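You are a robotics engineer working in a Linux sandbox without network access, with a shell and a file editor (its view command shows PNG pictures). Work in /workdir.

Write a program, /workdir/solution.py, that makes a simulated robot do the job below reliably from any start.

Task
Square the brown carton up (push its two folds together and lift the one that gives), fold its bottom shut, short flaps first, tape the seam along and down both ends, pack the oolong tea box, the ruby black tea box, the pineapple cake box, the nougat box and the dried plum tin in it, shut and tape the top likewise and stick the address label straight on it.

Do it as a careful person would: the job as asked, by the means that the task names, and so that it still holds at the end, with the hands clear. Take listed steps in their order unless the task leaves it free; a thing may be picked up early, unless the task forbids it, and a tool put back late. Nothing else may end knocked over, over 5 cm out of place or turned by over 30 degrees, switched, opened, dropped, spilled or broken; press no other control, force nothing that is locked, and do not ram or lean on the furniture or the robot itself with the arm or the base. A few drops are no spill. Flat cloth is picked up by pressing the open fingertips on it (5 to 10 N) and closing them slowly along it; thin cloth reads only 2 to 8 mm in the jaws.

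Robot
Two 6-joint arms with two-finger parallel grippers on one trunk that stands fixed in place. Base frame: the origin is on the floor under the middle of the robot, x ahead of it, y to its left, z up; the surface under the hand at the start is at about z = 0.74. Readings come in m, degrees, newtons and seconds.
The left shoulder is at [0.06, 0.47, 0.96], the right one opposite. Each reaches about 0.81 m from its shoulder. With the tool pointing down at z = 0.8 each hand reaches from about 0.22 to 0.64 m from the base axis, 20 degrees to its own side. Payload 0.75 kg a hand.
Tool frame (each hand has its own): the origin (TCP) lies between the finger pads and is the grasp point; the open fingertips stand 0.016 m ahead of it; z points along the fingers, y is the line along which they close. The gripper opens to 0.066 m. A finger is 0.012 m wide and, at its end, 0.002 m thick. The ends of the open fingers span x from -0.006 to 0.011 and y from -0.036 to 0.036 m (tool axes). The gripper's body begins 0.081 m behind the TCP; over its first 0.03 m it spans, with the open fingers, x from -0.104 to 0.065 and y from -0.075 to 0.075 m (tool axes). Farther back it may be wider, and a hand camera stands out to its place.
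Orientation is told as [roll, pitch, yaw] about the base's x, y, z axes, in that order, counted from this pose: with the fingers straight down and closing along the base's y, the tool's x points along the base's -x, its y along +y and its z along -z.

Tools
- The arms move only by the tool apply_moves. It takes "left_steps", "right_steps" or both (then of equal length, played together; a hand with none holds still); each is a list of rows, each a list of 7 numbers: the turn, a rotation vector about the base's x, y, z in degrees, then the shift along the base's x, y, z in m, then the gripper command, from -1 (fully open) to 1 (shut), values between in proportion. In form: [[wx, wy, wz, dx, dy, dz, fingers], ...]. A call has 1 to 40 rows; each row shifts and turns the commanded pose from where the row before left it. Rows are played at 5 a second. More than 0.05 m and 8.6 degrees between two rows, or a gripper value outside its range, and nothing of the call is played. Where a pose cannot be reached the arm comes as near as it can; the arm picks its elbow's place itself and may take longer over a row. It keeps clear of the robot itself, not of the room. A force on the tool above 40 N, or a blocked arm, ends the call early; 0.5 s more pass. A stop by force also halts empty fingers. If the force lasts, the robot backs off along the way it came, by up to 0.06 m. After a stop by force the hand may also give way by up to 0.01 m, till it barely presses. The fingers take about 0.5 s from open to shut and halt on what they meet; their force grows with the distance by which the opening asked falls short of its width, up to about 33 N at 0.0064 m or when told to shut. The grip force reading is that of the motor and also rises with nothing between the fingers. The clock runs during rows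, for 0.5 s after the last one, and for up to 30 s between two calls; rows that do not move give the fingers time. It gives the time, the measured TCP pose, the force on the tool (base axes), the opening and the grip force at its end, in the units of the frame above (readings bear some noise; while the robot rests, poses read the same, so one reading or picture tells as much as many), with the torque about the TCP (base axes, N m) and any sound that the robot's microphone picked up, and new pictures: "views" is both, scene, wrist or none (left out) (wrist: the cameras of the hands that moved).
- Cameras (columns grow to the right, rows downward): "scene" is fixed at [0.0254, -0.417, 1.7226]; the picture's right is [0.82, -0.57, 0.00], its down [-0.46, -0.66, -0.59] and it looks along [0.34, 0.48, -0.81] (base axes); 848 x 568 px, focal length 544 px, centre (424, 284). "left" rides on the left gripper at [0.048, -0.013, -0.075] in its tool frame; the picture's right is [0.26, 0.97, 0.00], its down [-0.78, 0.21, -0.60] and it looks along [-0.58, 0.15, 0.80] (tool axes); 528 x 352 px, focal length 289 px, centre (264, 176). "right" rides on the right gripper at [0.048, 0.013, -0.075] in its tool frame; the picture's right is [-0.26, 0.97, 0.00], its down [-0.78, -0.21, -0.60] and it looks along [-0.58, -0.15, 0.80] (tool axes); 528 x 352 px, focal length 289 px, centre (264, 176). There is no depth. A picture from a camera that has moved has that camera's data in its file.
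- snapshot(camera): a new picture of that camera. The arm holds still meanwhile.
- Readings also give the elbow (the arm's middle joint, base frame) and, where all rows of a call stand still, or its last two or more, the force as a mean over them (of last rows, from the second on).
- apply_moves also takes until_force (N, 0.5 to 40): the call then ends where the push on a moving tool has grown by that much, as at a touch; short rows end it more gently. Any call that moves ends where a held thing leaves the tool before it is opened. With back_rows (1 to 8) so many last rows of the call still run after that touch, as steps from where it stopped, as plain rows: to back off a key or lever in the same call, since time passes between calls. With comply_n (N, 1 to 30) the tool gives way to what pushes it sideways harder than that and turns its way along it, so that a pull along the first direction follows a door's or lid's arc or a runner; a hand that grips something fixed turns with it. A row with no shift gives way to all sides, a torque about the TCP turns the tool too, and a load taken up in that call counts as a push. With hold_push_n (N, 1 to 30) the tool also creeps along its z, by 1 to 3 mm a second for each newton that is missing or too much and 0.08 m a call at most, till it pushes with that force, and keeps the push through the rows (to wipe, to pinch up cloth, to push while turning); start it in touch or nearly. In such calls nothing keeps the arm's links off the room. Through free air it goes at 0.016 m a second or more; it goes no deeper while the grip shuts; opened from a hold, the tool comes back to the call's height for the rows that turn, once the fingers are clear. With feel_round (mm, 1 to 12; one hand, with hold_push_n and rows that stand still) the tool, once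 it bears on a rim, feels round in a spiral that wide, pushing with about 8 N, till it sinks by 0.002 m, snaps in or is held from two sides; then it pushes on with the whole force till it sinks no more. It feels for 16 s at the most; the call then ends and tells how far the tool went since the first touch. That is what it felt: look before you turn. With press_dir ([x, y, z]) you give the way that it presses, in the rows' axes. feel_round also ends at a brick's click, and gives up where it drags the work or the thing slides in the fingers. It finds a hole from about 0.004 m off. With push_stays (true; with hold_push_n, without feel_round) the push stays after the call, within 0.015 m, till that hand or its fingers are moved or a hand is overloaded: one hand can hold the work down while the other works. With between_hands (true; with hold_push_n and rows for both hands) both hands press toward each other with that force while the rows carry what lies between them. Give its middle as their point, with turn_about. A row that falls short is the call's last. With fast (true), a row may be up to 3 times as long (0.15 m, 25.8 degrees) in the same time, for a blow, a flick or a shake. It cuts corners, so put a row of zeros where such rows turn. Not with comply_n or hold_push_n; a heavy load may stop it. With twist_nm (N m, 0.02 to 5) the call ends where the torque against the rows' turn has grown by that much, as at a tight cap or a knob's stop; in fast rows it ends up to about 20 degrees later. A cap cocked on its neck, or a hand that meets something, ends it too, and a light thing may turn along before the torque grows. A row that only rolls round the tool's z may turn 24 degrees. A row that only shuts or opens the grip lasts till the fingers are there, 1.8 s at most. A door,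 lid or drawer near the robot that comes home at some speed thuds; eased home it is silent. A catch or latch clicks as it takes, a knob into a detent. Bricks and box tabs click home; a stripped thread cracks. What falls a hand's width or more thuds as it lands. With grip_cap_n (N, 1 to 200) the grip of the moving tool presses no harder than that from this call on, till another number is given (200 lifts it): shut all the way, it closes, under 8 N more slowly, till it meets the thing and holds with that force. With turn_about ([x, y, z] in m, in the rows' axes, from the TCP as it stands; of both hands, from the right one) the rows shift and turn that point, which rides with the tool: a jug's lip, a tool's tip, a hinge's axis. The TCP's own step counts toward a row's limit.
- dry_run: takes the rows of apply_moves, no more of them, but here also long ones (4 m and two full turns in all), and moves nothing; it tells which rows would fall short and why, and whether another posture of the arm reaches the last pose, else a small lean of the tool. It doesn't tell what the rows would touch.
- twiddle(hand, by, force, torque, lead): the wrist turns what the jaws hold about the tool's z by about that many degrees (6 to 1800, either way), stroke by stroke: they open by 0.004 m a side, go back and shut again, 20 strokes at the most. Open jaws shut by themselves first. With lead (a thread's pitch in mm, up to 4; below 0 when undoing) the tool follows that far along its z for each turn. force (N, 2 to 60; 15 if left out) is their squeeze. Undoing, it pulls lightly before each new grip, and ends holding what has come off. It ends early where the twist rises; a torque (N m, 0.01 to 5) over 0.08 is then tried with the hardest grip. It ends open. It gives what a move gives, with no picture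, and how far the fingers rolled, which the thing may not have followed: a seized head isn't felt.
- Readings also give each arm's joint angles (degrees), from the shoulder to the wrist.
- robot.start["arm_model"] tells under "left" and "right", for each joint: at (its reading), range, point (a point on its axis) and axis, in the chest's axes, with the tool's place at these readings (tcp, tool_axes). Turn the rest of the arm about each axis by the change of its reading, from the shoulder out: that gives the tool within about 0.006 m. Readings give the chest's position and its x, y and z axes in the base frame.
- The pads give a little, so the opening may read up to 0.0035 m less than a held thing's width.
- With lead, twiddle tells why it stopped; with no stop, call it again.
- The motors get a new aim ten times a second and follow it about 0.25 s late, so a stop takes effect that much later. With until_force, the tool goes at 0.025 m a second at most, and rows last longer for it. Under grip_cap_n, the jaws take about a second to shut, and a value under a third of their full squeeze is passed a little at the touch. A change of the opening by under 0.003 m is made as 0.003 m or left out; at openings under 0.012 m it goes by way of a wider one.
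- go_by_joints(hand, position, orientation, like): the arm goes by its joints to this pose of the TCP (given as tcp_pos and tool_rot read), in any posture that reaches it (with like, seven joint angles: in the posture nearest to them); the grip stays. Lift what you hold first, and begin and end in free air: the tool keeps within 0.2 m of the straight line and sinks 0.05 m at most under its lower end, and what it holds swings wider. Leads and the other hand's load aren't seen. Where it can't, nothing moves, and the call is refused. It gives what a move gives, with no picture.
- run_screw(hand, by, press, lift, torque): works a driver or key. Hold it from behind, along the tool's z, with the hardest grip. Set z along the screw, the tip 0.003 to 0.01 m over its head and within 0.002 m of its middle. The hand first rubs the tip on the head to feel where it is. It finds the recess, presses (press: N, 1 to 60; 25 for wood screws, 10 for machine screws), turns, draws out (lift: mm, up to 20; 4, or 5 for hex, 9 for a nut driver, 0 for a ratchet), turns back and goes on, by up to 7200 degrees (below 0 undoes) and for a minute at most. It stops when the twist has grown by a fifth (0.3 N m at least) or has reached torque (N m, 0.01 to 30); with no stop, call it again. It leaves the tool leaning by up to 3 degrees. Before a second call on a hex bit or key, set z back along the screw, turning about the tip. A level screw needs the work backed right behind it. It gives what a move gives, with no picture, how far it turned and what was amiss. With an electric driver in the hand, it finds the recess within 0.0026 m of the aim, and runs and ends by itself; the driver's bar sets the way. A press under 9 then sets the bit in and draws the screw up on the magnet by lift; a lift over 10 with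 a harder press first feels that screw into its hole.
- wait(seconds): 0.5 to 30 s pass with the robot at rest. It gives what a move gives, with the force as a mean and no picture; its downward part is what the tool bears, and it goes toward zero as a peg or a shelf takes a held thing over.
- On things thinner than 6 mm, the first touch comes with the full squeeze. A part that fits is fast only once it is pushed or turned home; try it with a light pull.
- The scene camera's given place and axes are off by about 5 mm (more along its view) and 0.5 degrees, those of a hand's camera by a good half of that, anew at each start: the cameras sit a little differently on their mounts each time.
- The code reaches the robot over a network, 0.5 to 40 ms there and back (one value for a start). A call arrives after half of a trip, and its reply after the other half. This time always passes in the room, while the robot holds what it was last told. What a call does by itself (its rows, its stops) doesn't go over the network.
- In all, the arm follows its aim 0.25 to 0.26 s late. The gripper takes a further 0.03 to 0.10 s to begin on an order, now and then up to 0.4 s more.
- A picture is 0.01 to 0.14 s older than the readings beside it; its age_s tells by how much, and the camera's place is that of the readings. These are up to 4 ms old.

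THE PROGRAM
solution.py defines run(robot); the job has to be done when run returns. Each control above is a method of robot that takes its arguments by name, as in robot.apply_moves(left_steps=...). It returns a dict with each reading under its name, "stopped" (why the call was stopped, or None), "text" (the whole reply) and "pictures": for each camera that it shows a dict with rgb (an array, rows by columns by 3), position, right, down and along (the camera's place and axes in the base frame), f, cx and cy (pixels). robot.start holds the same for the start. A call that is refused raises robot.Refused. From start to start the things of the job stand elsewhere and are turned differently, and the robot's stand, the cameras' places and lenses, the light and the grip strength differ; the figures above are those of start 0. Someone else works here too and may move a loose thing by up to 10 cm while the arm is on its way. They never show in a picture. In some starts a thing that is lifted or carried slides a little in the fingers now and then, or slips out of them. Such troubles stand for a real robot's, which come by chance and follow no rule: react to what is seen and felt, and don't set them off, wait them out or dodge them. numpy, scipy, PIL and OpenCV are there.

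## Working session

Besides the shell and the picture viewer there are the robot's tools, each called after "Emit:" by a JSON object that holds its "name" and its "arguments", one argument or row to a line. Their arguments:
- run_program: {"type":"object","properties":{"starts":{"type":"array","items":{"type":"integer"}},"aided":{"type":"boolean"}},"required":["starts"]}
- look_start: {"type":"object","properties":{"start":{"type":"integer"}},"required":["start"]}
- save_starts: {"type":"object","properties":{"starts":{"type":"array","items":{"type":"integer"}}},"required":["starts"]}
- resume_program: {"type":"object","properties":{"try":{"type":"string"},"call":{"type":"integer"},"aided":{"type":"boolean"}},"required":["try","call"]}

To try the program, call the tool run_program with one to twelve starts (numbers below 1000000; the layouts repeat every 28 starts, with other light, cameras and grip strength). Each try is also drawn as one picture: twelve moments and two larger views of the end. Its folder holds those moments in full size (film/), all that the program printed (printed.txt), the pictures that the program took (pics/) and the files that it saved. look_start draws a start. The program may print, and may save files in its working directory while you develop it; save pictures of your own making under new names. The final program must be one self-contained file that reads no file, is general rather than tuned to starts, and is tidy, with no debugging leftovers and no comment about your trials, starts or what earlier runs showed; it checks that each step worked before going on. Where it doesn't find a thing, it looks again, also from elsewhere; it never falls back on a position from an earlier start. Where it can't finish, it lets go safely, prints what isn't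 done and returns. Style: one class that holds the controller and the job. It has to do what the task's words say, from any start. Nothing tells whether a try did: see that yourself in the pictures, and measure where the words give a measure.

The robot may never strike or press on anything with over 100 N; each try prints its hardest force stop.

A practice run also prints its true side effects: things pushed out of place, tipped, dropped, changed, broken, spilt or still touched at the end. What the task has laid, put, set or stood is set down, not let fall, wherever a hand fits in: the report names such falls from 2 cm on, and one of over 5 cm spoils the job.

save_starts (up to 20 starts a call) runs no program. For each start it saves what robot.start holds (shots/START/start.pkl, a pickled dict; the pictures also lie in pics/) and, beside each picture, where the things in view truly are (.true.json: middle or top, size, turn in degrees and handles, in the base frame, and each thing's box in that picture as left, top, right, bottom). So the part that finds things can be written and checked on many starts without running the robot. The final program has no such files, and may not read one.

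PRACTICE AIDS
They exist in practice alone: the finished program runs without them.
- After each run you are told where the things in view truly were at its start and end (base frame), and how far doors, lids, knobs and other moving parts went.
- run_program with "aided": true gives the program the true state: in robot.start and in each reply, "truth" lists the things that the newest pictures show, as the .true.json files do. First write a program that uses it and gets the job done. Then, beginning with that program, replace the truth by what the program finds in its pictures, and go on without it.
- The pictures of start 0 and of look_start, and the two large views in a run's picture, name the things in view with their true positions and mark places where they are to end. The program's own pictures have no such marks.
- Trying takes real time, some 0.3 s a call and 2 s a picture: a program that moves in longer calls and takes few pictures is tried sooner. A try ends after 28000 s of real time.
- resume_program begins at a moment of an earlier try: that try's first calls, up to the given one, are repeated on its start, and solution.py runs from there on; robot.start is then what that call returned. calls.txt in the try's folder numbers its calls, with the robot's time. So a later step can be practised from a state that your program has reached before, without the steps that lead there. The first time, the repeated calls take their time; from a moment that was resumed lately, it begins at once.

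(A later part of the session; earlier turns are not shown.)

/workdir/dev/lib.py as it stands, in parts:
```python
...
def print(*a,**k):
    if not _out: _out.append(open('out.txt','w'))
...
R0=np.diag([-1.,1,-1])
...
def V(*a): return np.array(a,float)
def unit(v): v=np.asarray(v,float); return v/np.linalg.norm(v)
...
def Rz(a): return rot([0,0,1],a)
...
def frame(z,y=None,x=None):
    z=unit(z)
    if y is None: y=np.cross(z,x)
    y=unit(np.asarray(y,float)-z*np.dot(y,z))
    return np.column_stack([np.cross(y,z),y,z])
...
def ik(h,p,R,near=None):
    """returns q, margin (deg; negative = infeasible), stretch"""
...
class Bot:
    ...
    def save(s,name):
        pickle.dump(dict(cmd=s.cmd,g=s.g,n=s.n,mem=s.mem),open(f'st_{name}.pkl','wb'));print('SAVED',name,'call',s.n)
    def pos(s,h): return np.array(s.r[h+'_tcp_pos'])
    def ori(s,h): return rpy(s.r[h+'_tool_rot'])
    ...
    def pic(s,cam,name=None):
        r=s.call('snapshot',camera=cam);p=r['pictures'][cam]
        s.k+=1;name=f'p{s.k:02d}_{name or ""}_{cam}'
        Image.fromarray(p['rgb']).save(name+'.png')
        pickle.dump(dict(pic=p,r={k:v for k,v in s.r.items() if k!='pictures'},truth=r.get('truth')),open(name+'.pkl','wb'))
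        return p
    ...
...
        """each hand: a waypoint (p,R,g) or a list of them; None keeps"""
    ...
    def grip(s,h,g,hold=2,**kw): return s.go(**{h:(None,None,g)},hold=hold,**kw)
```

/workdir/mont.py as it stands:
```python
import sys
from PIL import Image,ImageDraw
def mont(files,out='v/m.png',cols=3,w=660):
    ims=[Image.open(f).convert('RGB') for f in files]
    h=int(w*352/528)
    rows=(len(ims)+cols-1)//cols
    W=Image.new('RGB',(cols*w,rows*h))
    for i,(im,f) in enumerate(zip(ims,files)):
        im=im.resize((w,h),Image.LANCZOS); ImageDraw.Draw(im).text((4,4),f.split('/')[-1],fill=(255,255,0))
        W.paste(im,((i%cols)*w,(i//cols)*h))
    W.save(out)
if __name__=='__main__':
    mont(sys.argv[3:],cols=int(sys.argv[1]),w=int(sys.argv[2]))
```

```bash
cd /workdir; ls; ls runs; cat dev/lib.py; echo ------; cat solution.py
```

```text
dev
last.sh
mont.py
pics
runs
shots
show.sh
solution.py
start0
v
003_start0
004_start0
005_start0
006_start0
007_start0
008_start0
009_start0
010_start0
011_start0
012_start0
013_start0
import numpy as np, time, os, pickle, json
from scipy.spatial.transform import Rotation as Rot
from PIL import Image
np.set_printoptions(precision=4,suppress=True,linewidth=200)
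_out=[]
def print(*a,**k):
    if not _out: _out.append(open('out.txt','w'))
    _out[0].write(' '.join(map(str,a))+'\n');_out[0].flush()
R0=np.diag([-1.,1,-1])
HANDS=('left','right')
SH={'left':np.array([0.06,0.47,0.96]),'right':np.array([0.06,-0.47,0.96])}
LO=np.array([-175,-104,2,-175,-105,-175.]);HI=np.array([175,70,178,175,126,175.])
def V(*a): return np.array(a,float)
def unit(v): v=np.asarray(v,float); return v/np.linalg.norm(v)
def rot(axis,deg): return Rot.from_rotvec(unit(axis)*deg,degrees=True).as_matrix()
def Rx(a): return rot([1,0,0],a)
def Ry(a): return rot([0,1,0],a)
def Rz(a): return rot([0,0,1],a)
def rpy(a): return Rot.from_euler('xyz',a,degrees=True).as_matrix()@R0
def torpy(R): return Rot.from_matrix(R@R0).as_euler('xyz',degrees=True)
def rv(R): return Rot.from_matrix(R).as_rotvec(degrees=True)
def vr(w): return Rot.from_rotvec(w,degrees=True).as_matrix()
def frame(z,y=None,x=None):
    z=unit(z)
    if y is None: y=np.cross(z,x)
    y=unit(np.asarray(y,float)-z*np.dot(y,z))
    return np.column_stack([np.cross(y,z),y,z])
UP=np.hypot(.06,.3);A0=np.degrees(np.arctan2(.06,.3))
def fk(h,q):
    R=Rz(q[0]);e=SH[h]+R@Ry(q[1])@V(.06,0,.3);R=R@Ry(q[1]+q[2]);w=e+R@V(0,0,.3)
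    R=R@Rz(q[3])@Ry(q[4])@Rz(q[5])
    return w+R[:,2]*.1998,R,e,w
def ik(h,p,R,near=None):
    """returns q, margin (deg; negative = infeasible), stretch"""
    w=p-.1998*R[:,2]-SH[h];r=np.hypot(w[0],w[1]);d=np.linalg.norm(w)
    q1=np.degrees(np.arctan2(w[1],w[0]))
    dd=min(d,UP+.3-1e-6)
    b=np.degrees(np.arccos(np.clip((dd*dd-UP*UP-.09)/(2*UP*.3),-1,1)))
    a=np.degrees(np.arctan2(r,w[2])-np.arctan2(.3*np.sin(np.radians(b)),UP+.3*np.cos(np.radians(b))))
    q2=a-A0;q3=b+A0
    M=(Rz(q1)@Ry(q2+q3)).T@R
    q5=np.degrees(np.arccos(np.clip(M[2,2],-1,1)));q4=np.degrees(np.arctan2(M[1,2],M[0,2]));q6=np.degrees(np.arctan2(M[2,1],-M[2,0]))
    wrap=lambda x:(x+180)%360-180
    c=[V(q1,q2,q3,q4,q5,q6),V(q1,q2,q3,wrap(q4+180),-q5,wrap(q6+180))]
    q=c[0] if near is None else min(c,key=lambda x:np.abs(x-near).sum())
    return q,min((q-LO).min(),(HI-q).min()),d
def joints(r,h):
    q=np.array(r[h+'_joint angles'])[[0,1,3,4,5,6]]
    return q*V(-1,1,1,-1,1,-1) if h=='left' else q
def I(a): return '('+','.join(str(int(round(x))) for x in a)+')'
def gw(w): return float(np.clip(1-2*w/0.066,-1,1))
class Bot:
    def __init__(s,robot,state=None):
        s.robot=robot;s.r=robot.start;s.n=0;s.mem={}
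        s.cmd={h:[s.pos(h),s.ori(h)] for h in HANDS};s.g={h:-1. for h in HANDS}
        if state:
            d=pickle.load(open(state,'rb'));s.cmd=d['cmd'];s.g=d['g'];s.n=d['n'];s.mem=d['mem']
        s.log=open('log.txt','w');s.k=0;s.truth={};s.hist=[]
        s.note(s.r)
    def note(s,r):
        for t in r.get('truth') or []: s.truth[t['name']]=t
    def save(s,name):
        pickle.dump(dict(cmd=s.cmd,g=s.g,n=s.n,mem=s.mem),open(f'st_{name}.pkl','wb'));print('SAVED',name,'call',s.n)
    def pos(s,h): return np.array(s.r[h+'_tcp_pos'])
    def ori(s,h): return rpy(s.r[h+'_tool_rot'])
    def call(s,name,**kw):
        r=getattr(s.robot,name)(**kw);s.n+=1
        s.log.write(f'--- {s.n} {name} { {k:v for k,v in kw.items() if "steps" not in k} }\n{r["text"]}\n');s.log.flush()
        if 'time_s' in r: s.r=r
        s.note(r)
        return r
    def pic(s,cam,name=None):
        r=s.call('snapshot',camera=cam);p=r['pictures'][cam]
        s.k+=1;name=f'p{s.k:02d}_{name or ""}_{cam}'
        Image.fromarray(p['rgb']).save(name+'.png')
        pickle.dump(dict(pic=p,r={k:v for k,v in s.r.items() if k!='pictures'},truth=r.get('truth')),open(name+'.pkl','wb'))
        return p
    def see(s,cam='scene',tag=''):
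        s.truth={};s.call('snapshot',camera=cam);print('   ',tag,s.flaps())
    def flaps(s,r=None):
        o=''
        for n,t in sorted(s.truth.items()):
            if 'now' in t: o+=f"{''.join(w[0] for w in n.split()[2:]) if 'back' not in n else 'K'+''.join(w[0] for w in n.split()[3:])}={t['now']:.1f} "
        t=s.truth.get('brown carton')
        if t: o+=f" C{t['centre']} y{t['yaw']} t{t['tilt']}"
        return o
    def go(s,left=None,right=None,v=0.04,w=8,hold=0,say=None,**kw):
        """each hand: a waypoint (p,R,g) or a list of them; None keeps"""
        P={h:(x if isinstance(x,list) else [x]) for h,x in (('left',left),('right',right)) if x is not None}
        m=max(len(x) for x in P.values())
        cur={h:[s.cmd[h][0],s.cmd[h][1],s.g[h]] for h in P};start=dict(cur);rows={h:[] for h in P};poses={h:[] for h in P}
        for i in range(m):
            seg={};n=1
            for h in P:
                t=tuple(P[h][min(i,len(P[h])-1)])+(None,)*3
                p=cur[h][0] if t[0] is None else np.array(t[0],float);R=cur[h][1] if t[1] is None else t[1];g=cur[h][2] if t[2] is None else t[2]
                seg[h]=(p-cur[h][0],rv(R@cur[h][1].T),g,p,R)
                n=max(n,int(np.ceil(max(np.linalg.norm(seg[h][0])/v,np.linalg.norm(seg[h][1])/w)-1e-6)))
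            for h in P:
                d,ww,g,p,R=seg[h]
                for k in range(1,n+1):
                    rows[h].append([*map(float,ww/n),*map(float,d/n),float(g)]);poses[h].append([cur[h][0]+d*k/n,vr(ww*k/n)@cur[h][1],g])
                cur[h]=[p,R,g]
        for h in P:
            rows[h]+=[[0,0,0,0,0,0,float(cur[h][2])]]*hold;poses[h]+=[cur[h]]*hold
            q=joints(s.r,h)
            for p,R,g in poses[h]:
                q2,mg,d=ik(h,p,R,q)
                if mg<0 or d>0.6 or np.abs(q2-q).max()>60: print('  !! IK',h,p,torpy(R).round(),q2.round(),round(d,3));break
                q=q2
        N=len(rows[next(iter(P))])
        for a in range(0,N,40):
            r=s.call('apply_moves',**{h+'_steps':rows[h][a:a+40] for h in P},**kw)
            for h in P:
                p,R,g=poses[h][min(a+40,N)-1];s.cmd[h]=[p,R];s.g[h]=g
            if r['stopped']:
                import re
                k=a+int(re.search(r'row (\d+)',r['stopped']).group(1))-1 if 'row' in r['stopped'] else a
                for h in P:
                    pts=[start[h]]+poses[h];best=None
                    for j in range(max(a,k-3),min(k+1,len(pts)-1)):
                        d=pts[j+1][0]-pts[j][0];t=np.clip(np.dot(s.pos(h)-pts[j][0],d)/max(d@d,1e-12),0,1)
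                        c=pts[j][0]+t*d;e=np.linalg.norm(c-s.pos(h))
                        if best is None or e<best[0]: best=(e,c,vr(rv(pts[j+1][1]@pts[j][1].T)*t)@pts[j][1])
                    s.cmd[h]=[best[1],best[2]]
                break
        o=f'[{s.n}] {r["time_s"]:.0f}s {say} '
        for h in P: o+=f"{h[0]}:{I(s.pos(h)*1000)} e{I((s.pos(h)-s.cmd[h][0])*1000)} r{I(rv(s.ori(h)@s.cmd[h][1].T))} F{I(r[h+'_force'])} w{r[h+'_gripper_width']*1000:.0f} "
        ex=[l for l in r['text'].split('\n') if not l.startswith(('time_s','left_','right_','chest','left joints','right joints'))]
        s.hist.append(dict(n=s.n,cmd={h:list(s.cmd[h]) for h in HANDS},r={k:v for k,v in r.items() if k not in('pictures','truth','text')}));pickle.dump(s.hist,open('hist.pkl','wb'))
        ex=[l for l in ex if not l.startswith('stops so far')]
        if say is not None or ex: print(o,' | '.join(ex).replace('the force on the tool changed by as much as was asked; the commanded pose now lies on the row\'s line, as far along as the tool got','TOUCH'))
        return r
    def rel(s,h,d,g=None,**kw): return s.go(**{h:(s.cmd[h][0]+np.array(d),None,g)},**kw)
    def grip(s,h,g,hold=2,**kw): return s.go(**{h:(None,None,g)},hold=hold,**kw)
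------
import sys; sys.path.insert(0,'/workdir/dev')
from lib import *
def run(robot):
    b=Bot(robot,'/workdir/runs/012_start0/st_fork.pkl')
    yv=0.037
    def C(a): t=np.radians(a);return V(0.46,yv-0.15*np.cos(t),0.7435+0.15*np.sin(t))
    R=Ry(-10)@Rx(35)@R0
    b.go(right=[(C(19)+V(0,-.035,.04),R,-1),(C(19)+V(0,-.025,.008),R)],v=0.015)
    b.go(right=(C(19)+V(0,0.002,0.002),R),v=0.008,say='in');b.pic('right')
    for a,r in ((30,40),(45,45),(60,50),(75,50),(88,50)):
        R=Ry(-10)@Rx(r)@R0
        b.go(right=(C(a)+0.02*R[:,2]+V(0,0,0.014*(a<60)),R),v=0.01,say=f'f{a}');b.see()
    b.pic('scene');b.pic('right')
    b.go(left=[([0.45,0.30,0.80],),([0.45,0.36,0.95],)]);b.see(tag='left off')
    b.save('s90')
    for a in (100,112,124,134):
        b.go(right=(C(a)+0.022*R[:,2]+V(0,0,-0.004),R),v=0.01,say=f'f{a}');b.see()
    b.pic('scene')
    b.go(right=(C(90)+V(0,-0.03,0.04),R),v=0.015);b.see(tag='released')
    b.call('wait',seconds=10);b.see(tag='later')
    b.pic('scene');b.save('sq')
```

View /workdir/start0/pics/000_scene.png

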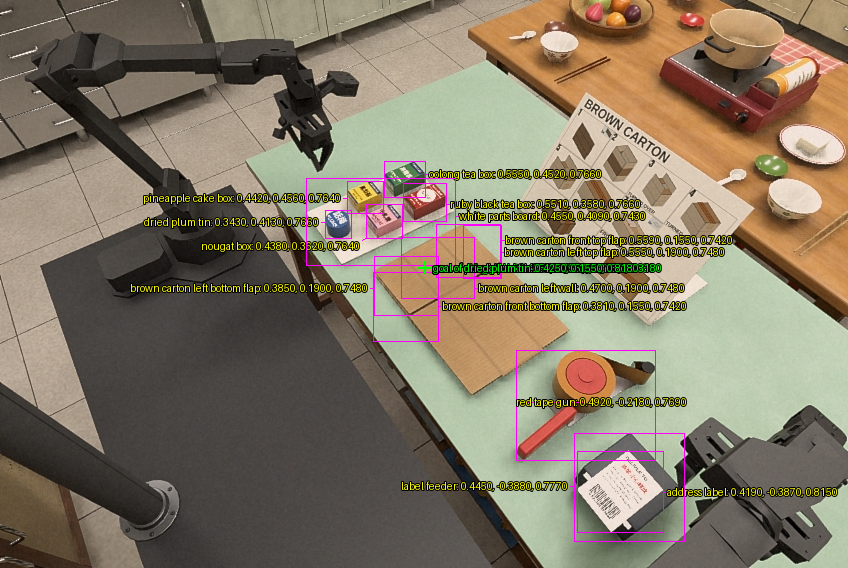

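Emit:
{"name": "resume_program", "arguments": {
  "try": "012_start0",
  "call": 27,
  "aided": true
}}

```text
start 0: the program ran to its end; ended at 57 s after 31 calls; force stops 0; side effects: parcel board was pushed out of place; picture: runs/014_start0/film.png
truly, at the start (base frame, m): brown carton middle [0.47, 0.155, 0.742], turned -90.0 degrees; oolong tea box middle [0.555, 0.452, 0.766], turned -92.0 degrees; brown carton inside top [0.425, 0.155, 0.818], turned -90.0 degrees; ruby black tea box middle [0.551, 0.358, 0.766], turned -92.0 degrees; pineapple cake box middle [0.442, 0.456, 0.764], turned -92.0 degrees; nougat box middle [0.438, 0.362, 0.764], turned -92.0 degrees; dried plum tin middle [0.343, 0.413, 0.766], turned -92.0 degrees; address label middle [0.419, -0.387, 0.815], turned -91.0 degrees; label feeder middle [0.445, -0.388, 0.777], turned -91.0 degrees; white parts board middle [0.455, 0.409, 0.743], turned -92.0 degrees; brown carton left bottom flap middle [0.385, 0.19, 0.748], turned to 0.0 degrees (shut 90.0, open 0.0); brown carton front bottom flap middle [0.381, 0.155, 0.742], turned to 0.0 degrees (shut 90.0, open 0.0); brown carton left wall middle [0.47, 0.19, 0.748], turned to 2.0 degrees (shut 90.0, open 0.0); red tape gun middle [0.492, -0.218, 0.769], turned 3.0 degrees; brown carton left top flap middle [0.555, 0.19, 0.748], turned to 0.0 degrees (shut 90.0, open 0.0); brown carton front top flap middle [0.559, 0.155, 0.742], turned to 0.0 degrees (shut 90.0, open 0.0)
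truly, at the end (base frame, m): brown carton middle [0.475, 0.295, 0.742], turned -89.0 degrees; oolong tea box middle [0.554, 0.553, 0.766], turned -89.0 degrees; brown carton inside top [0.43, 0.294, 0.818], turned -89.0 degrees; ruby black tea box middle [0.556, 0.459, 0.766], turned -89.0 degrees; pineapple cake box middle [0.441, 0.55, 0.764], turned -89.0 degrees; nougat box middle [0.443, 0.456, 0.764], turned -89.0 degrees; dried plum tin middle [0.345, 0.501, 0.766], turned -89.0 degrees; address label middle [0.419, -0.387, 0.815], turned -91.0 degrees; brown carton left wall middle [0.474, 0.333, 0.765], turned to 15.3 degrees (shut 90.0, open 0.0); brown carton left bottom flap middle [0.389, 0.332, 0.765], turned to 0.1 degrees (shut 90.0, open 0.0); brown carton right wall middle [0.477, 0.112, 0.762], turned to 15.3 degrees (shut 90.0, open 0.0); brown carton back wall middle [0.476, 0.15, 0.785], turned to 164.7 degrees (shut 90.0, open 0.0); brown carton right bottom flap middle [0.392, 0.111, 0.762], turned to -0.1 degrees (shut 90.0, open 0.0); brown carton left top flap middle [0.559, 0.334, 0.765], turned to 0.2 degrees (shut 90.0, open 0.0); brown carton back bottom flap middle [0.388, 0.149, 0.785], turned to 0.1 degrees (shut 90.0, open 0.0); brown carton front bottom flap middle [0.386, 0.294, 0.742], turned to 0.9 degrees (shut 90.0, open 0.0)
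truly, parts that move: brown carton left bottom flap turns from 90 (shut) to 0 (open) degrees: 0 at the start, 0 to 0.1 on the way, 0.1 at the end; brown carton front bottom flap turns from 90 (shut) to 0 (open) degrees: 0 at the start, 0 to 1.3 on the way, 0.9 at the end; brown carton left wall turns from 90 (shut) to 0 (open) degrees: 2 at the start, 2 to 64.5 on the way, 15.3 at the end; brown carton left top flap turns from 90 (shut) to 0 (open) degrees: 0 at the start, 0 to 0.2 on the way, 0.2 at the end; brown carton front top flap turns from 90 (shut) to 0 (open) degrees: 0 at the start, 0 to 0 on the way, 0 at the end; brown carton right bottom flap turns from 90 (shut) to 0 (open) degrees: -0 at the start, -0.1 to -0 on the way, -0.1 at the end; brown carton back wall turns from 90 (shut) to 0 (open) degrees: 173.2 at the start, 115.5 to 173.2 on the way, 164.7 at the end; brown carton back bottom flap turns from 90 (shut) to 0 (open) degrees: 0 at the start, 0 to 0.1 on the way, 0.1 at the end
```

```bash
cd /workdir; cat last.sh; ./last.sh 2 700
```

```text
#!/bin/bash
# usage: last.sh cols w  -> print + montage of newest run
cd /workdir; d=$(ls -d runs/* | tail -1); echo $d; cut -c1-${CW:-250} $d/out.txt $d/printed.txt | sed 's/the force on the tool changed by as much.*/TOUCH/'; ls $d/p[0-9]*.png >/dev/null 2>&1 && python3 mont.py ${1:-3} ${2:-500} $d/p[0-9]*.png
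runs/014_start0
[29] 28s in r:(458,-107,800) e(-2,-4,5) r(0,0,-1) F(-4,-3,1) w66  
[31] 30s f30 r:(458,-85,816) e(-5,-5,-1) r(-1,1,-1) F(-3,-2,1) w66  
     Kbf=0.0 Kw=160.6 lbf=0.0 ltf=0.0 lw=19.4 rbf=-0.0 rtf=-0.0 rw=19.4  C[0.473, 0.147, 0.742] y-90.0 t0
[33] 31s f45 r:(461,-61,841) e(-1,-6,-9) r(-1,1,-1) F(-2,-2,0) w66  
     Kbf=0.0 Ktf=0.0 Kw=148.2 lbf=0.0 lw=31.8 rbf=-0.0 rtf=-0.0 rw=31.8  C[0.474, 0.147, 0.743] y-90.0 t1
[35] 33s f60 r:(462,-28,863) e(0,-5,2) r(-1,0,-2) F(-3,-4,0) w66  
     Kbf=0.0 Ktf=0.0 Kw=141.2 lbf=0.0 lw=38.8 rbf=-0.0 rtf=-0.0 rw=38.8  C[0.476, 0.148, 0.751] y-88.0 t5
[37] 34s f75 r:(465,7,877) e(3,-7,1) r(-1,0,-2) F(-4,-6,2) w66  
     Kbf=0.0 Ktf=0.0 Kw=138.0 lbf=0.0 lw=42.0 rbf=-0.0 rtf=-0.0 rw=42.0  C[0.48, 0.15, 0.764] y-86.0 t11
[39] 36s f88 r:(491,23,894) e(29,-24,13) r(0,-2,-3) F(-3,-20,8) w66  
     Kbf=0.0 Ktf=0.0 Kw=138.5 lbf=0.0 lw=41.5 rbf=-0.0 rtf=-0.0 rw=41.5  C[0.492, 0.156, 0.773] y-80.0 t16
[43] 38s None l:(445,360,943) e(-5,0,-7) r(0,2,0) F(-1,-1,-2) w0  heard: thud
    left off Kbf=0.0 Ktf=0.0 Kw=152.8 lbf=0.1 ltf=0.2 lw=27.2 rbf=-0.0 rw=27.2  C[0.477, 0.2, 0.773] y-84.0 t15
SAVED s90 call 44
[45] 39s f100 r:(464,75,874) e(1,-5,1) r(-1,0,-1) F(-6,-8,2) w66  
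     Kbf=0.0 Ktf=0.0 Kw=151.7 fbf=1.3 lbf=0.1 lw=28.3 rbf=-0.0 rw=28.3  C[0.477, 0.217, 0.771] y-87.0 t15
[47] 40s f112 r:(465,104,865) e(2,-6,0) r(-1,0,-1) F(-6,-10,2) w66  
     Kbf=0.0 Ktf=0.0 Kw=149.5 fbf=1.3 lbf=0.1 lw=30.5 rbf=-0.0 rw=30.5  C[0.48, 0.248, 0.767] y-88.0 t12
[49] 42s f124 r:(464,133,850) e(2,-5,0) r(-1,0,-1) F(-7,-10,2) w66  
     Kbf=0.0 Ktf=0.0 Kw=146.2 lbf=0.1 ltf=0.2 lw=33.8 rbf=-0.0 rw=33.8  C[0.48, 0.279, 0.76] y-88.0 t8
  !! IK right [0.4625 0.1513 0.839 ] [ 50. -10.  -0.] [51. 73. 22. 35. 44. 30.] 0.603
[51] 43s f134 r:(465,145,838) e(3,-13,4) r(-1,0,-2) F(-7,-10,2) w66  right hand out of reach, approached as far as the arm can: row 3 (row 3: joint 2 at its end (1 is at the shoulder); short by 0.009 m and 0.0 degrees)
     Kbf=0.0 Ktf=0.0 Kw=147.4 fbf=1.3 lbf=0.1 lw=32.6 rbf=-0.0 rw=32.6  C[0.48, 0.295, 0.755] y-88.0 t6
    released Kbf=0.1 Kw=164.7 fbf=0.9 lbf=0.1 ltf=0.2 lw=15.3 rbf=-0.1 rw=15.3  C[0.475, 0.295, 0.742] y-89.0 t0
    later Kbf=0.1 Kw=164.7 fbf=0.9 lbf=0.1 ltf=0.2 lw=15.3 rbf=-0.1 rw=15.3  C[0.475, 0.295, 0.742] y-89.0 t0
SAVED sq call 58
```

View /workdir/v/m.png

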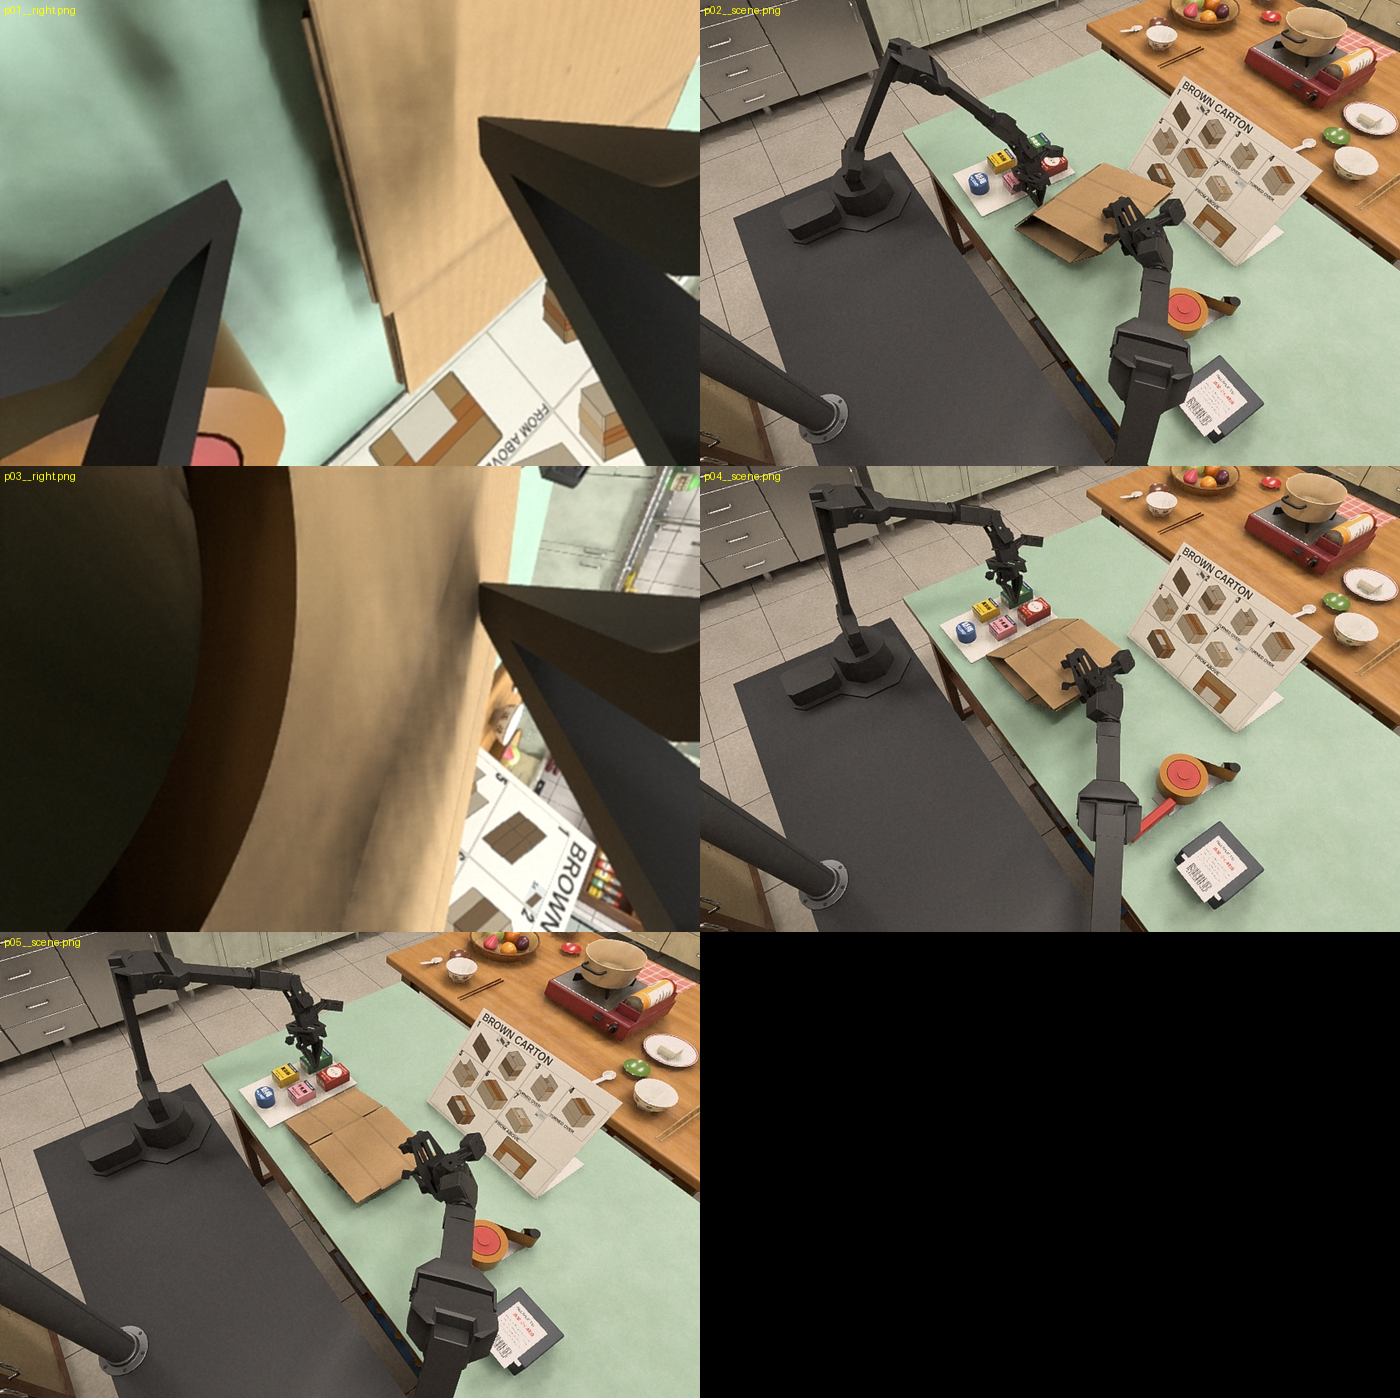

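```bash
cd /workdir; python3 - <<'E'
import json
d=json.load(open('shots/0/pics/000_scene.true.json')) if False else None
import glob
f=glob.glob('shots/0/pics/*scene*.true.json')[0]
d=json.load(open(f))
for t in (d if isinstance(d,list) else d.get('things',d)):
    if any(k in t['name'] for k in ('gun','label','inside','carton')): print(t)
E
ls runs/003_start0 runs/004_start0 runs/005_start0; ls v
```

```text
{'name': 'brown carton', 'centre': [0.47, 0.155, 0.742], 'size': [0.22, 0.101, 0.004], 'yaw': -90.0, 'tilt': 0, 'foot_top_z': [0.74, 0.743]}
{'name': 'brown carton inside', 'top': [0.425, 0.155, 0.818], 'size': [0.208, 0.138], 'yaw': -90.0}
{'name': 'address label', 'centre': [0.419, -0.387, 0.815], 'size': [0.076, 0.114, 0.0], 'yaw': -91.0, 'tilt': 0, 'foot_top_z': [0.814, 0.816], 'box': [577, 451, 663, 532]}
{'name': 'label feeder', 'centre': [0.445, -0.388, 0.777], 'size': [0.12, 0.118, 0.075], 'yaw': -91.0, 'tilt': 0, 'foot_top_z': [0.74, 0.815], 'box': [574, 433, 684, 541]}
{'name': 'brown carton left bottom flap', 'centre': [0.385, 0.19, 0.748], 'handles': [[0.355, 0.166, 0.749]], 'moves': 'turns', 'axis': [0.0, -1.0, 0.03], 'pivot': [0.423, 0.19, 0.748], 'now': 0.0, 'shut_open': [90.0, 0.0], 'box': [374, 256, 438, 315]}
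{'name': 'brown carton front bottom flap', 'centre': [0.381, 0.155, 0.742], 'handles': [[0.351, 0.191, 0.742]], 'moves': 'turns', 'axis': [0.0, 1.0, 0.0], 'pivot': [0.419, 0.155, 0.742], 'now': 0.0, 'shut_open': [90.0, 0.0], 'box': [373, 272, 438, 341]}
{'name': 'brown carton left wall', 'centre': [0.47, 0.19, 0.748], 'moves': 'turns', 'axis': [-1.0, 0.0, 0.0], 'pivot': [0.47, 0.115, 0.749], 'now': 2.0, 'shut_open': [90.0, 0.0], 'box': [401, 237, 474, 298]}
{'name': 'red tape gun', 'centre': [0.492, -0.218, 0.769], 'size': [0.307, 0.125, 0.058], 'yaw': 3.0, 'tilt': 0, 'foot_top_z': [0.74, 0.798], 'handles': [[0.4, -0.241, 0.769]], 'box': [516, 350, 655, 460]}
{'name': 'brown carton left top flap', 'centre': [0.555, 0.19, 0.748], 'handles': [[0.585, 0.19, 0.748]], 'moves': 'turns', 'axis': [0.0, 1.0, -0.03], 'pivot': [0.517, 0.19, 0.748], 'now': 0.0, 'shut_open': [90.0, 0.0], 'box': [436, 224, 500, 277]}
{'name': 'brown carton front top flap', 'centre': [0.559, 0.155, 0.742], 'handles': [[0.589, 0.155, 0.742]], 'moves': 'turns', 'axis': [0.0, -1.0, 0.0], 'pivot': [0.521, 0.155, 0.742], 'now': 0.0, 'shut_open': [90.0, 0.0], 'box': [463, 225, 501, 278]}
runs/003_start0:
calls.txt
film
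film.png
pics
printed.txt
solution.py

runs/004_start0:
calls.txt
film
film.png
log.txt
p01_pre_left.pkl
p01_pre_left.png
p02_pre_right.pkl
p02_pre_right.png
p03_down_left.pkl
p03_down_left.png
p04_down_right.pkl
p04_down_right.png
p05__scene.pkl
p05__scene.png
p06__left.pkl
p06__left.png
p07__right.pkl
p07__right.png
p08_a15_scene.pkl
p08_a15_scene.png
p09_a30_scene.pkl
p09_a30_scene.png
p10_a45_scene.pkl
p10_a45_scene.png
p11_a60_scene.pkl
p11_a60_scene.png
p12_a75_scene.pkl
p12_a75_scene.png
p13_a90_scene.pkl
p13_a90_scene.png
p14_a105_scene.pkl
p14_a105_scene.png
p15_a120_scene.pkl
p15_a120_scene.png
p16_rel_scene.pkl
p16_rel_scene.png
pics
printed.txt
solution.py
st_down.pkl
st_sq.pkl

runs/005_start0:
calls.txt
film
film.png
log.txt
p01__left.pkl
p01__left.png
p02__right.pkl
p02__right.png
p03__left.pkl
p03__left.png
p04__right.pkl
p04__right.png
p05_a15_scene.pkl
p05_a15_scene.png
p06_a30_scene.pkl
p06_a30_scene.png
p07_a45_scene.pkl
p07_a45_scene.png
p08_a60_scene.pkl
p08_a60_scene.png
p09_a75_scene.pkl
p09_a75_scene.png
p10_a90_scene.pkl
p10_a90_scene.png
p11_a105_scene.pkl
p11_a105_scene.png
p12_a120_scene.pkl
p12_a120_scene.png
p13_rel_scene.pkl
p13_rel_scene.png
pics
printed.txt
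solution.py
st_down.pkl
st_sq.pkl
a.png
card.png
m.png
m0.png
m1.png
```

View /workdir/v/card.png

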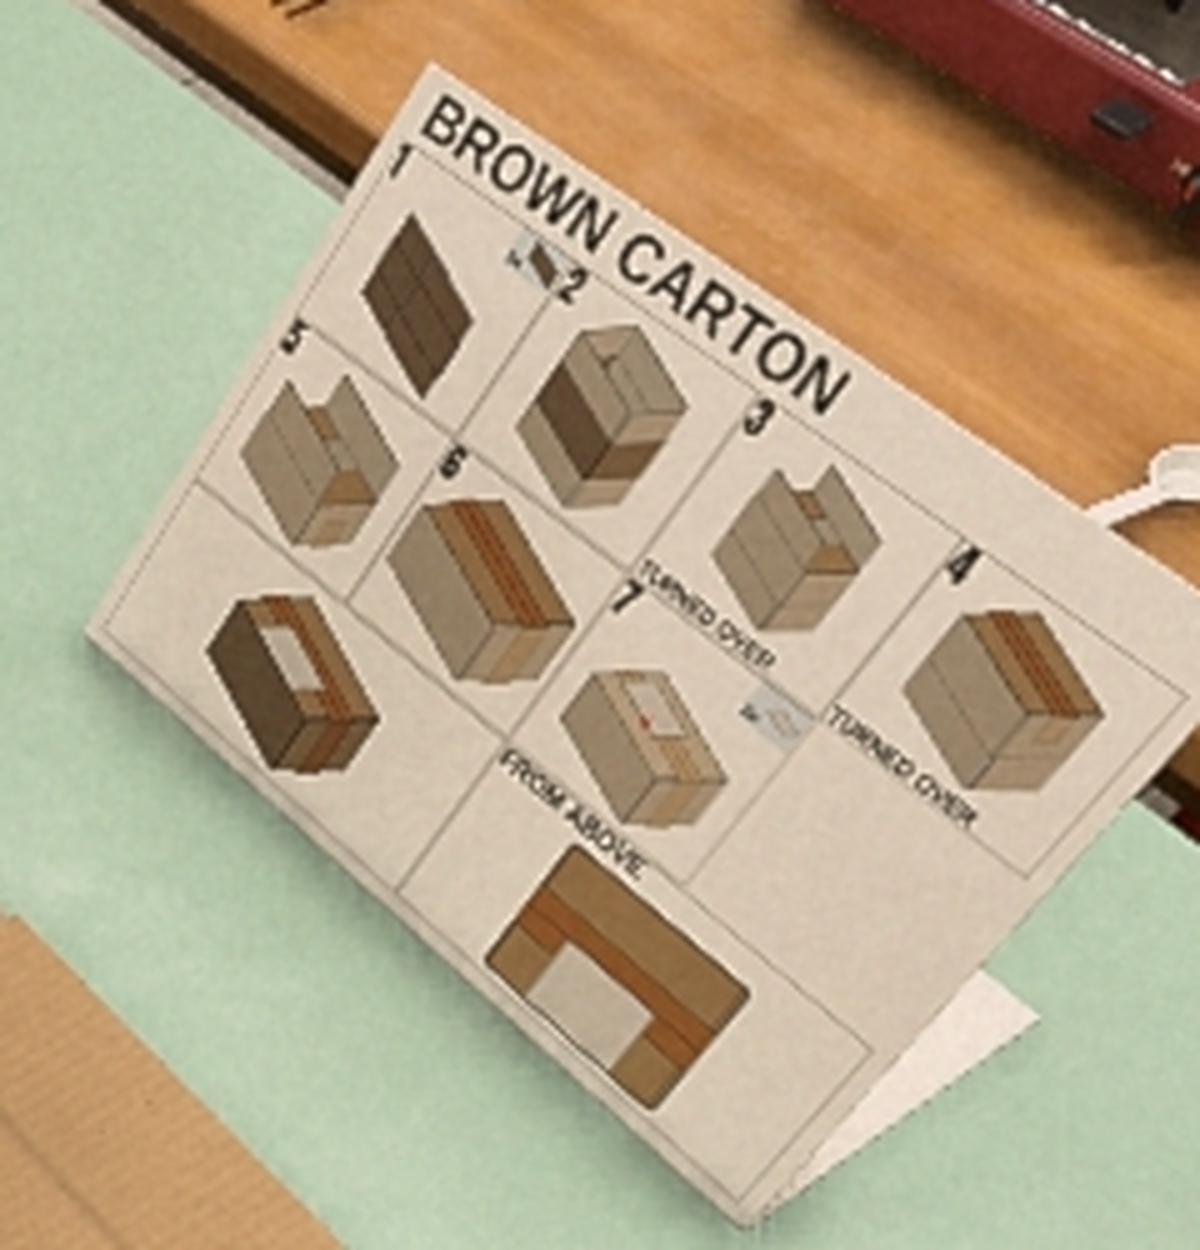

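```bash
cd /workdir; python3 - <<'E'
import re
s=open('dev/lib.py').read()
s=s.replace("""                    s.cmd[h]=[best[1],best[2]]
""","""                    s.cmd[h]=[best[1],best[2]] if 'lies on the row' in r['text'] else [s.pos(h),s.ori(h)]
""")
s=s.replace("""    def rel(s,h""","""    def th(s,n):
        t=s.truth.get(n);return t and {k:v for k,v in t.items() if k in('centre','yaw','tilt','size','handles','top','now','foot_top_z')}
    def rel(s,h""")
s+='''
def look(eye,at,h,up=(0,0,1),flip=False):
    """tool pose so that the hand camera sits at eye and looks at 'at' (picture's up along -up unless flip)"""
    sg=1 if h=='left' else -1
    C=np.column_stack([unit([.26*sg,.97,0]),unit([-.78,.21*sg,-.6]),unit([-.58,.15*sg,.8])]);u,_,vt=np.linalg.svd(C);C=u@vt
    z=unit(np.array(at)-eye);d=np.array(up,float)*(-1 if flip else 1);d=unit(d-z*(d@z))
    R=np.column_stack([np.cross(d,z),d,z])@C.T
    return np.array(eye)-R@V(.048,-.013*sg,-.075),R
'''
open('dev/lib.py','w').write(s)
E
cat > solution.py <<'E'
import sys; sys.path.insert(0,'/workdir/dev')
from lib import *
def run(robot):
    b=Bot(robot)
    G='red tape gun'
    t=b.truth[G];hd=V(*t['handles'][0]);R=Rz(t['yaw'])@R0
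    b.go(right=(hd+V(0.06,0,0.16),R));b.pic('right','a')
    b.go(right=(hd+V(0.15,0,0.13),R));b.pic('right','b')
    b.go(right=(hd+V(0.0,0,0.07),R));b.pic('right','c')
    b.go(right=(hd+V(0,0,0.0),R),v=0.015,say='down');b.pic('right','d')
    b.grip('right',1,say='grip');b.pic('right','e');b.save('grip')
    b.go(right=(hd+V(0,0,0.15),R),v=0.015,hold=3,say='lift');b.pic('right','f');b.pic('scene');print(b.th(G))
    b.save('lift')
    # upright, nose to +y, tool pointing forward
    R2=frame([1,0,0],x=[0,-1,0])
    print(R2, ik('right',V(.45,-.15,.95),R2))
    b.go(right=(V(.45,-.15,.95),R2),hold=3,say='upright');b.pic('right','g');b.pic('scene');print(b.th(G))
    b.save('upright')
E
```

```text
(no output)
```

Emit:
{"name": "run_program", "arguments": {
  "starts": [0],
  "aided": true
}}

```text
start 0: the program ran to its end; ended at 16 s after 16 calls; force stops 0; side effects: parcel gun is still touched; parcel gun does not stay where it was left; picture: runs/015_start0/film.png
truly, at the start (base frame, m): brown carton middle [0.47, 0.155, 0.742], turned -90.0 degrees; oolong tea box middle [0.555, 0.452, 0.766], turned -92.0 degrees; brown carton inside top [0.425, 0.155, 0.818], turned -90.0 degrees; ruby black tea box middle [0.551, 0.358, 0.766], turned -92.0 degrees; pineapple cake box middle [0.442, 0.456, 0.764], turned -92.0 degrees; nougat box middle [0.438, 0.362, 0.764], turned -92.0 degrees; dried plum tin middle [0.343, 0.413, 0.766], turned -92.0 degrees; address label middle [0.419, -0.387, 0.815], turned -91.0 degrees; label feeder middle [0.445, -0.388, 0.777], turned -91.0 degrees; white parts board middle [0.455, 0.409, 0.743], turned -92.0 degrees; brown carton left bottom flap middle [0.385, 0.19, 0.748], turned to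 0.0 degrees (shut 90.0, open 0.0); brown carton front bottom flap middle [0.381, 0.155, 0.742], turned to 0.0 degrees (shut 90.0, open 0.0); brown carton left wall middle [0.47, 0.19, 0.748], turned to 2.0 degrees (shut 90.0, open 0.0); red tape gun middle [0.492, -0.218, 0.769], turned 3.0 degrees; brown carton left top flap middle [0.555, 0.19, 0.748], turned to 0.0 degrees (shut 90.0, open 0.0); brown carton front top flap middle [0.559, 0.155, 0.742], turned to 0.0 degrees (shut 90.0, open 0.0)
truly, at the end (base frame, m): brown carton middle [0.47, 0.155, 0.742], turned -90.0 degrees; oolong tea box middle [0.555, 0.452, 0.766], turned -92.0 degrees; brown carton inside top [0.425, 0.155, 0.818], turned -90.0 degrees; ruby black tea box middle [0.551, 0.358, 0.766], turned -92.0 degrees; pineapple cake box middle [0.442, 0.456, 0.764], turned -92.0 degrees; nougat box middle [0.438, 0.362, 0.764], turned -92.0 degrees; dried plum tin middle [0.343, 0.413, 0.766], turned -92.0 degrees; address label middle [0.419, -0.387, 0.815], turned -91.0 degrees; red tape gun middle [0.559, -0.152, 0.92], turned 6.0 degrees; brown carton back wall middle [0.47, 0.005, 0.751], turned to 178.0 degrees (shut 90.0, open 0.0); brown carton back bottom flap middle [0.381, 0.005, 0.751], turned to 0.0 degrees (shut 90.0, open 0.0); brown carton back top flap middle [0.559, 0.005, 0.751], turned to 0.0 degrees (shut 90.0, open 0.0); label feeder middle [0.445, -0.388, 0.777], turned -91.0 degrees; white parts board middle [0.455, 0.409, 0.743], turned -92.0 degrees; brown carton left bottom flap middle [0.385, 0.19, 0.748], turned to 0.0 degrees (shut 90.0, open 0.0); brown carton front bottom flap middle [0.381, 0.155, 0.742], turned to 0.0 degrees (shut 90.0, open 0.0)
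truly, parts that move: brown carton left bottom flap turns from 90 (shut) to 0 (open) degrees: 0 at the start, 0 to 0 on the way, 0 at the end; brown carton front bottom flap turns from 90 (shut) to 0 (open) degrees: 0 at the start, 0 to 0 on the way, 0 at the end; brown carton left wall turns from 90 (shut) to 0 (open) degrees: 2 at the start, 2 to 2 on the way, 2 at the end; brown carton left top flap turns from 90 (shut) to 0 (open) degrees: 0 at the start, 0 to 0 on the way, 0 at the end; brown carton front top flap turns from 90 (shut) to 0 (open) degrees: 0 at the start, 0 to 0 on the way, 0 at the end; brown carton back wall turns from 90 (shut) to 0 (open) degrees: 178 at the start, 178 to 178 on the way, 178 at the end; brown carton back bottom flap turns from 90 (shut) to 0 (open) degrees: 0 at the start, 0 to 0 on the way, 0 at the end; brown carton back top flap turns from 90 (shut) to 0 (open) degrees: 0 at the start, 0 to 0 on the way, 0 at the end
```

```bash
cd /workdir; ./last.sh 3 600
```

```text
runs/015_start0
[7] 6s down r:(401,-240,773) e(1,1,4) r(0,0,0) F(1,1,2) w66  
[9] 8s grip r:(402,-240,772) e(2,2,3) r(0,-1,0) F(3,1,5) w22  
SAVED grip call 10
[11] 11s lift r:(395,-244,902) e(-5,-3,-17) r(-2,2,0) F(0,0,-6) w22  
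{'centre': [0.473, -0.224, 0.845], 'size': [0.307, 0.125, 0.058], 'yaw': 2.0, 'tilt': 34, 'foot_top_z': [0.735, 0.955], 'handles': [[0.396, -0.245, 0.897]]}
SAVED lift call 13
[[ 0.  0.  1.]
 [-1.  0.  0.]
 [ 0. -1.  0.]] (array([  59.2738,   28.867 ,  115.4759, -115.7778,   72.672 ,   58.3369]), np.float64(41.132973245283495), np.float64(0.3723923200067369))
[14] 16s upright r:(449,-150,946) e(-1,0,-4) r(-1,2,1) F(0,1,-2) w22  
{'centre': [0.559, -0.152, 0.92], 'size': [0.307, 0.125, 0.058], 'yaw': 6.0, 'tilt': 91, 'foot_top_z': [0.848, 0.993], 'handles': [[0.468, -0.161, 0.943]]}
SAVED upright call 16
```

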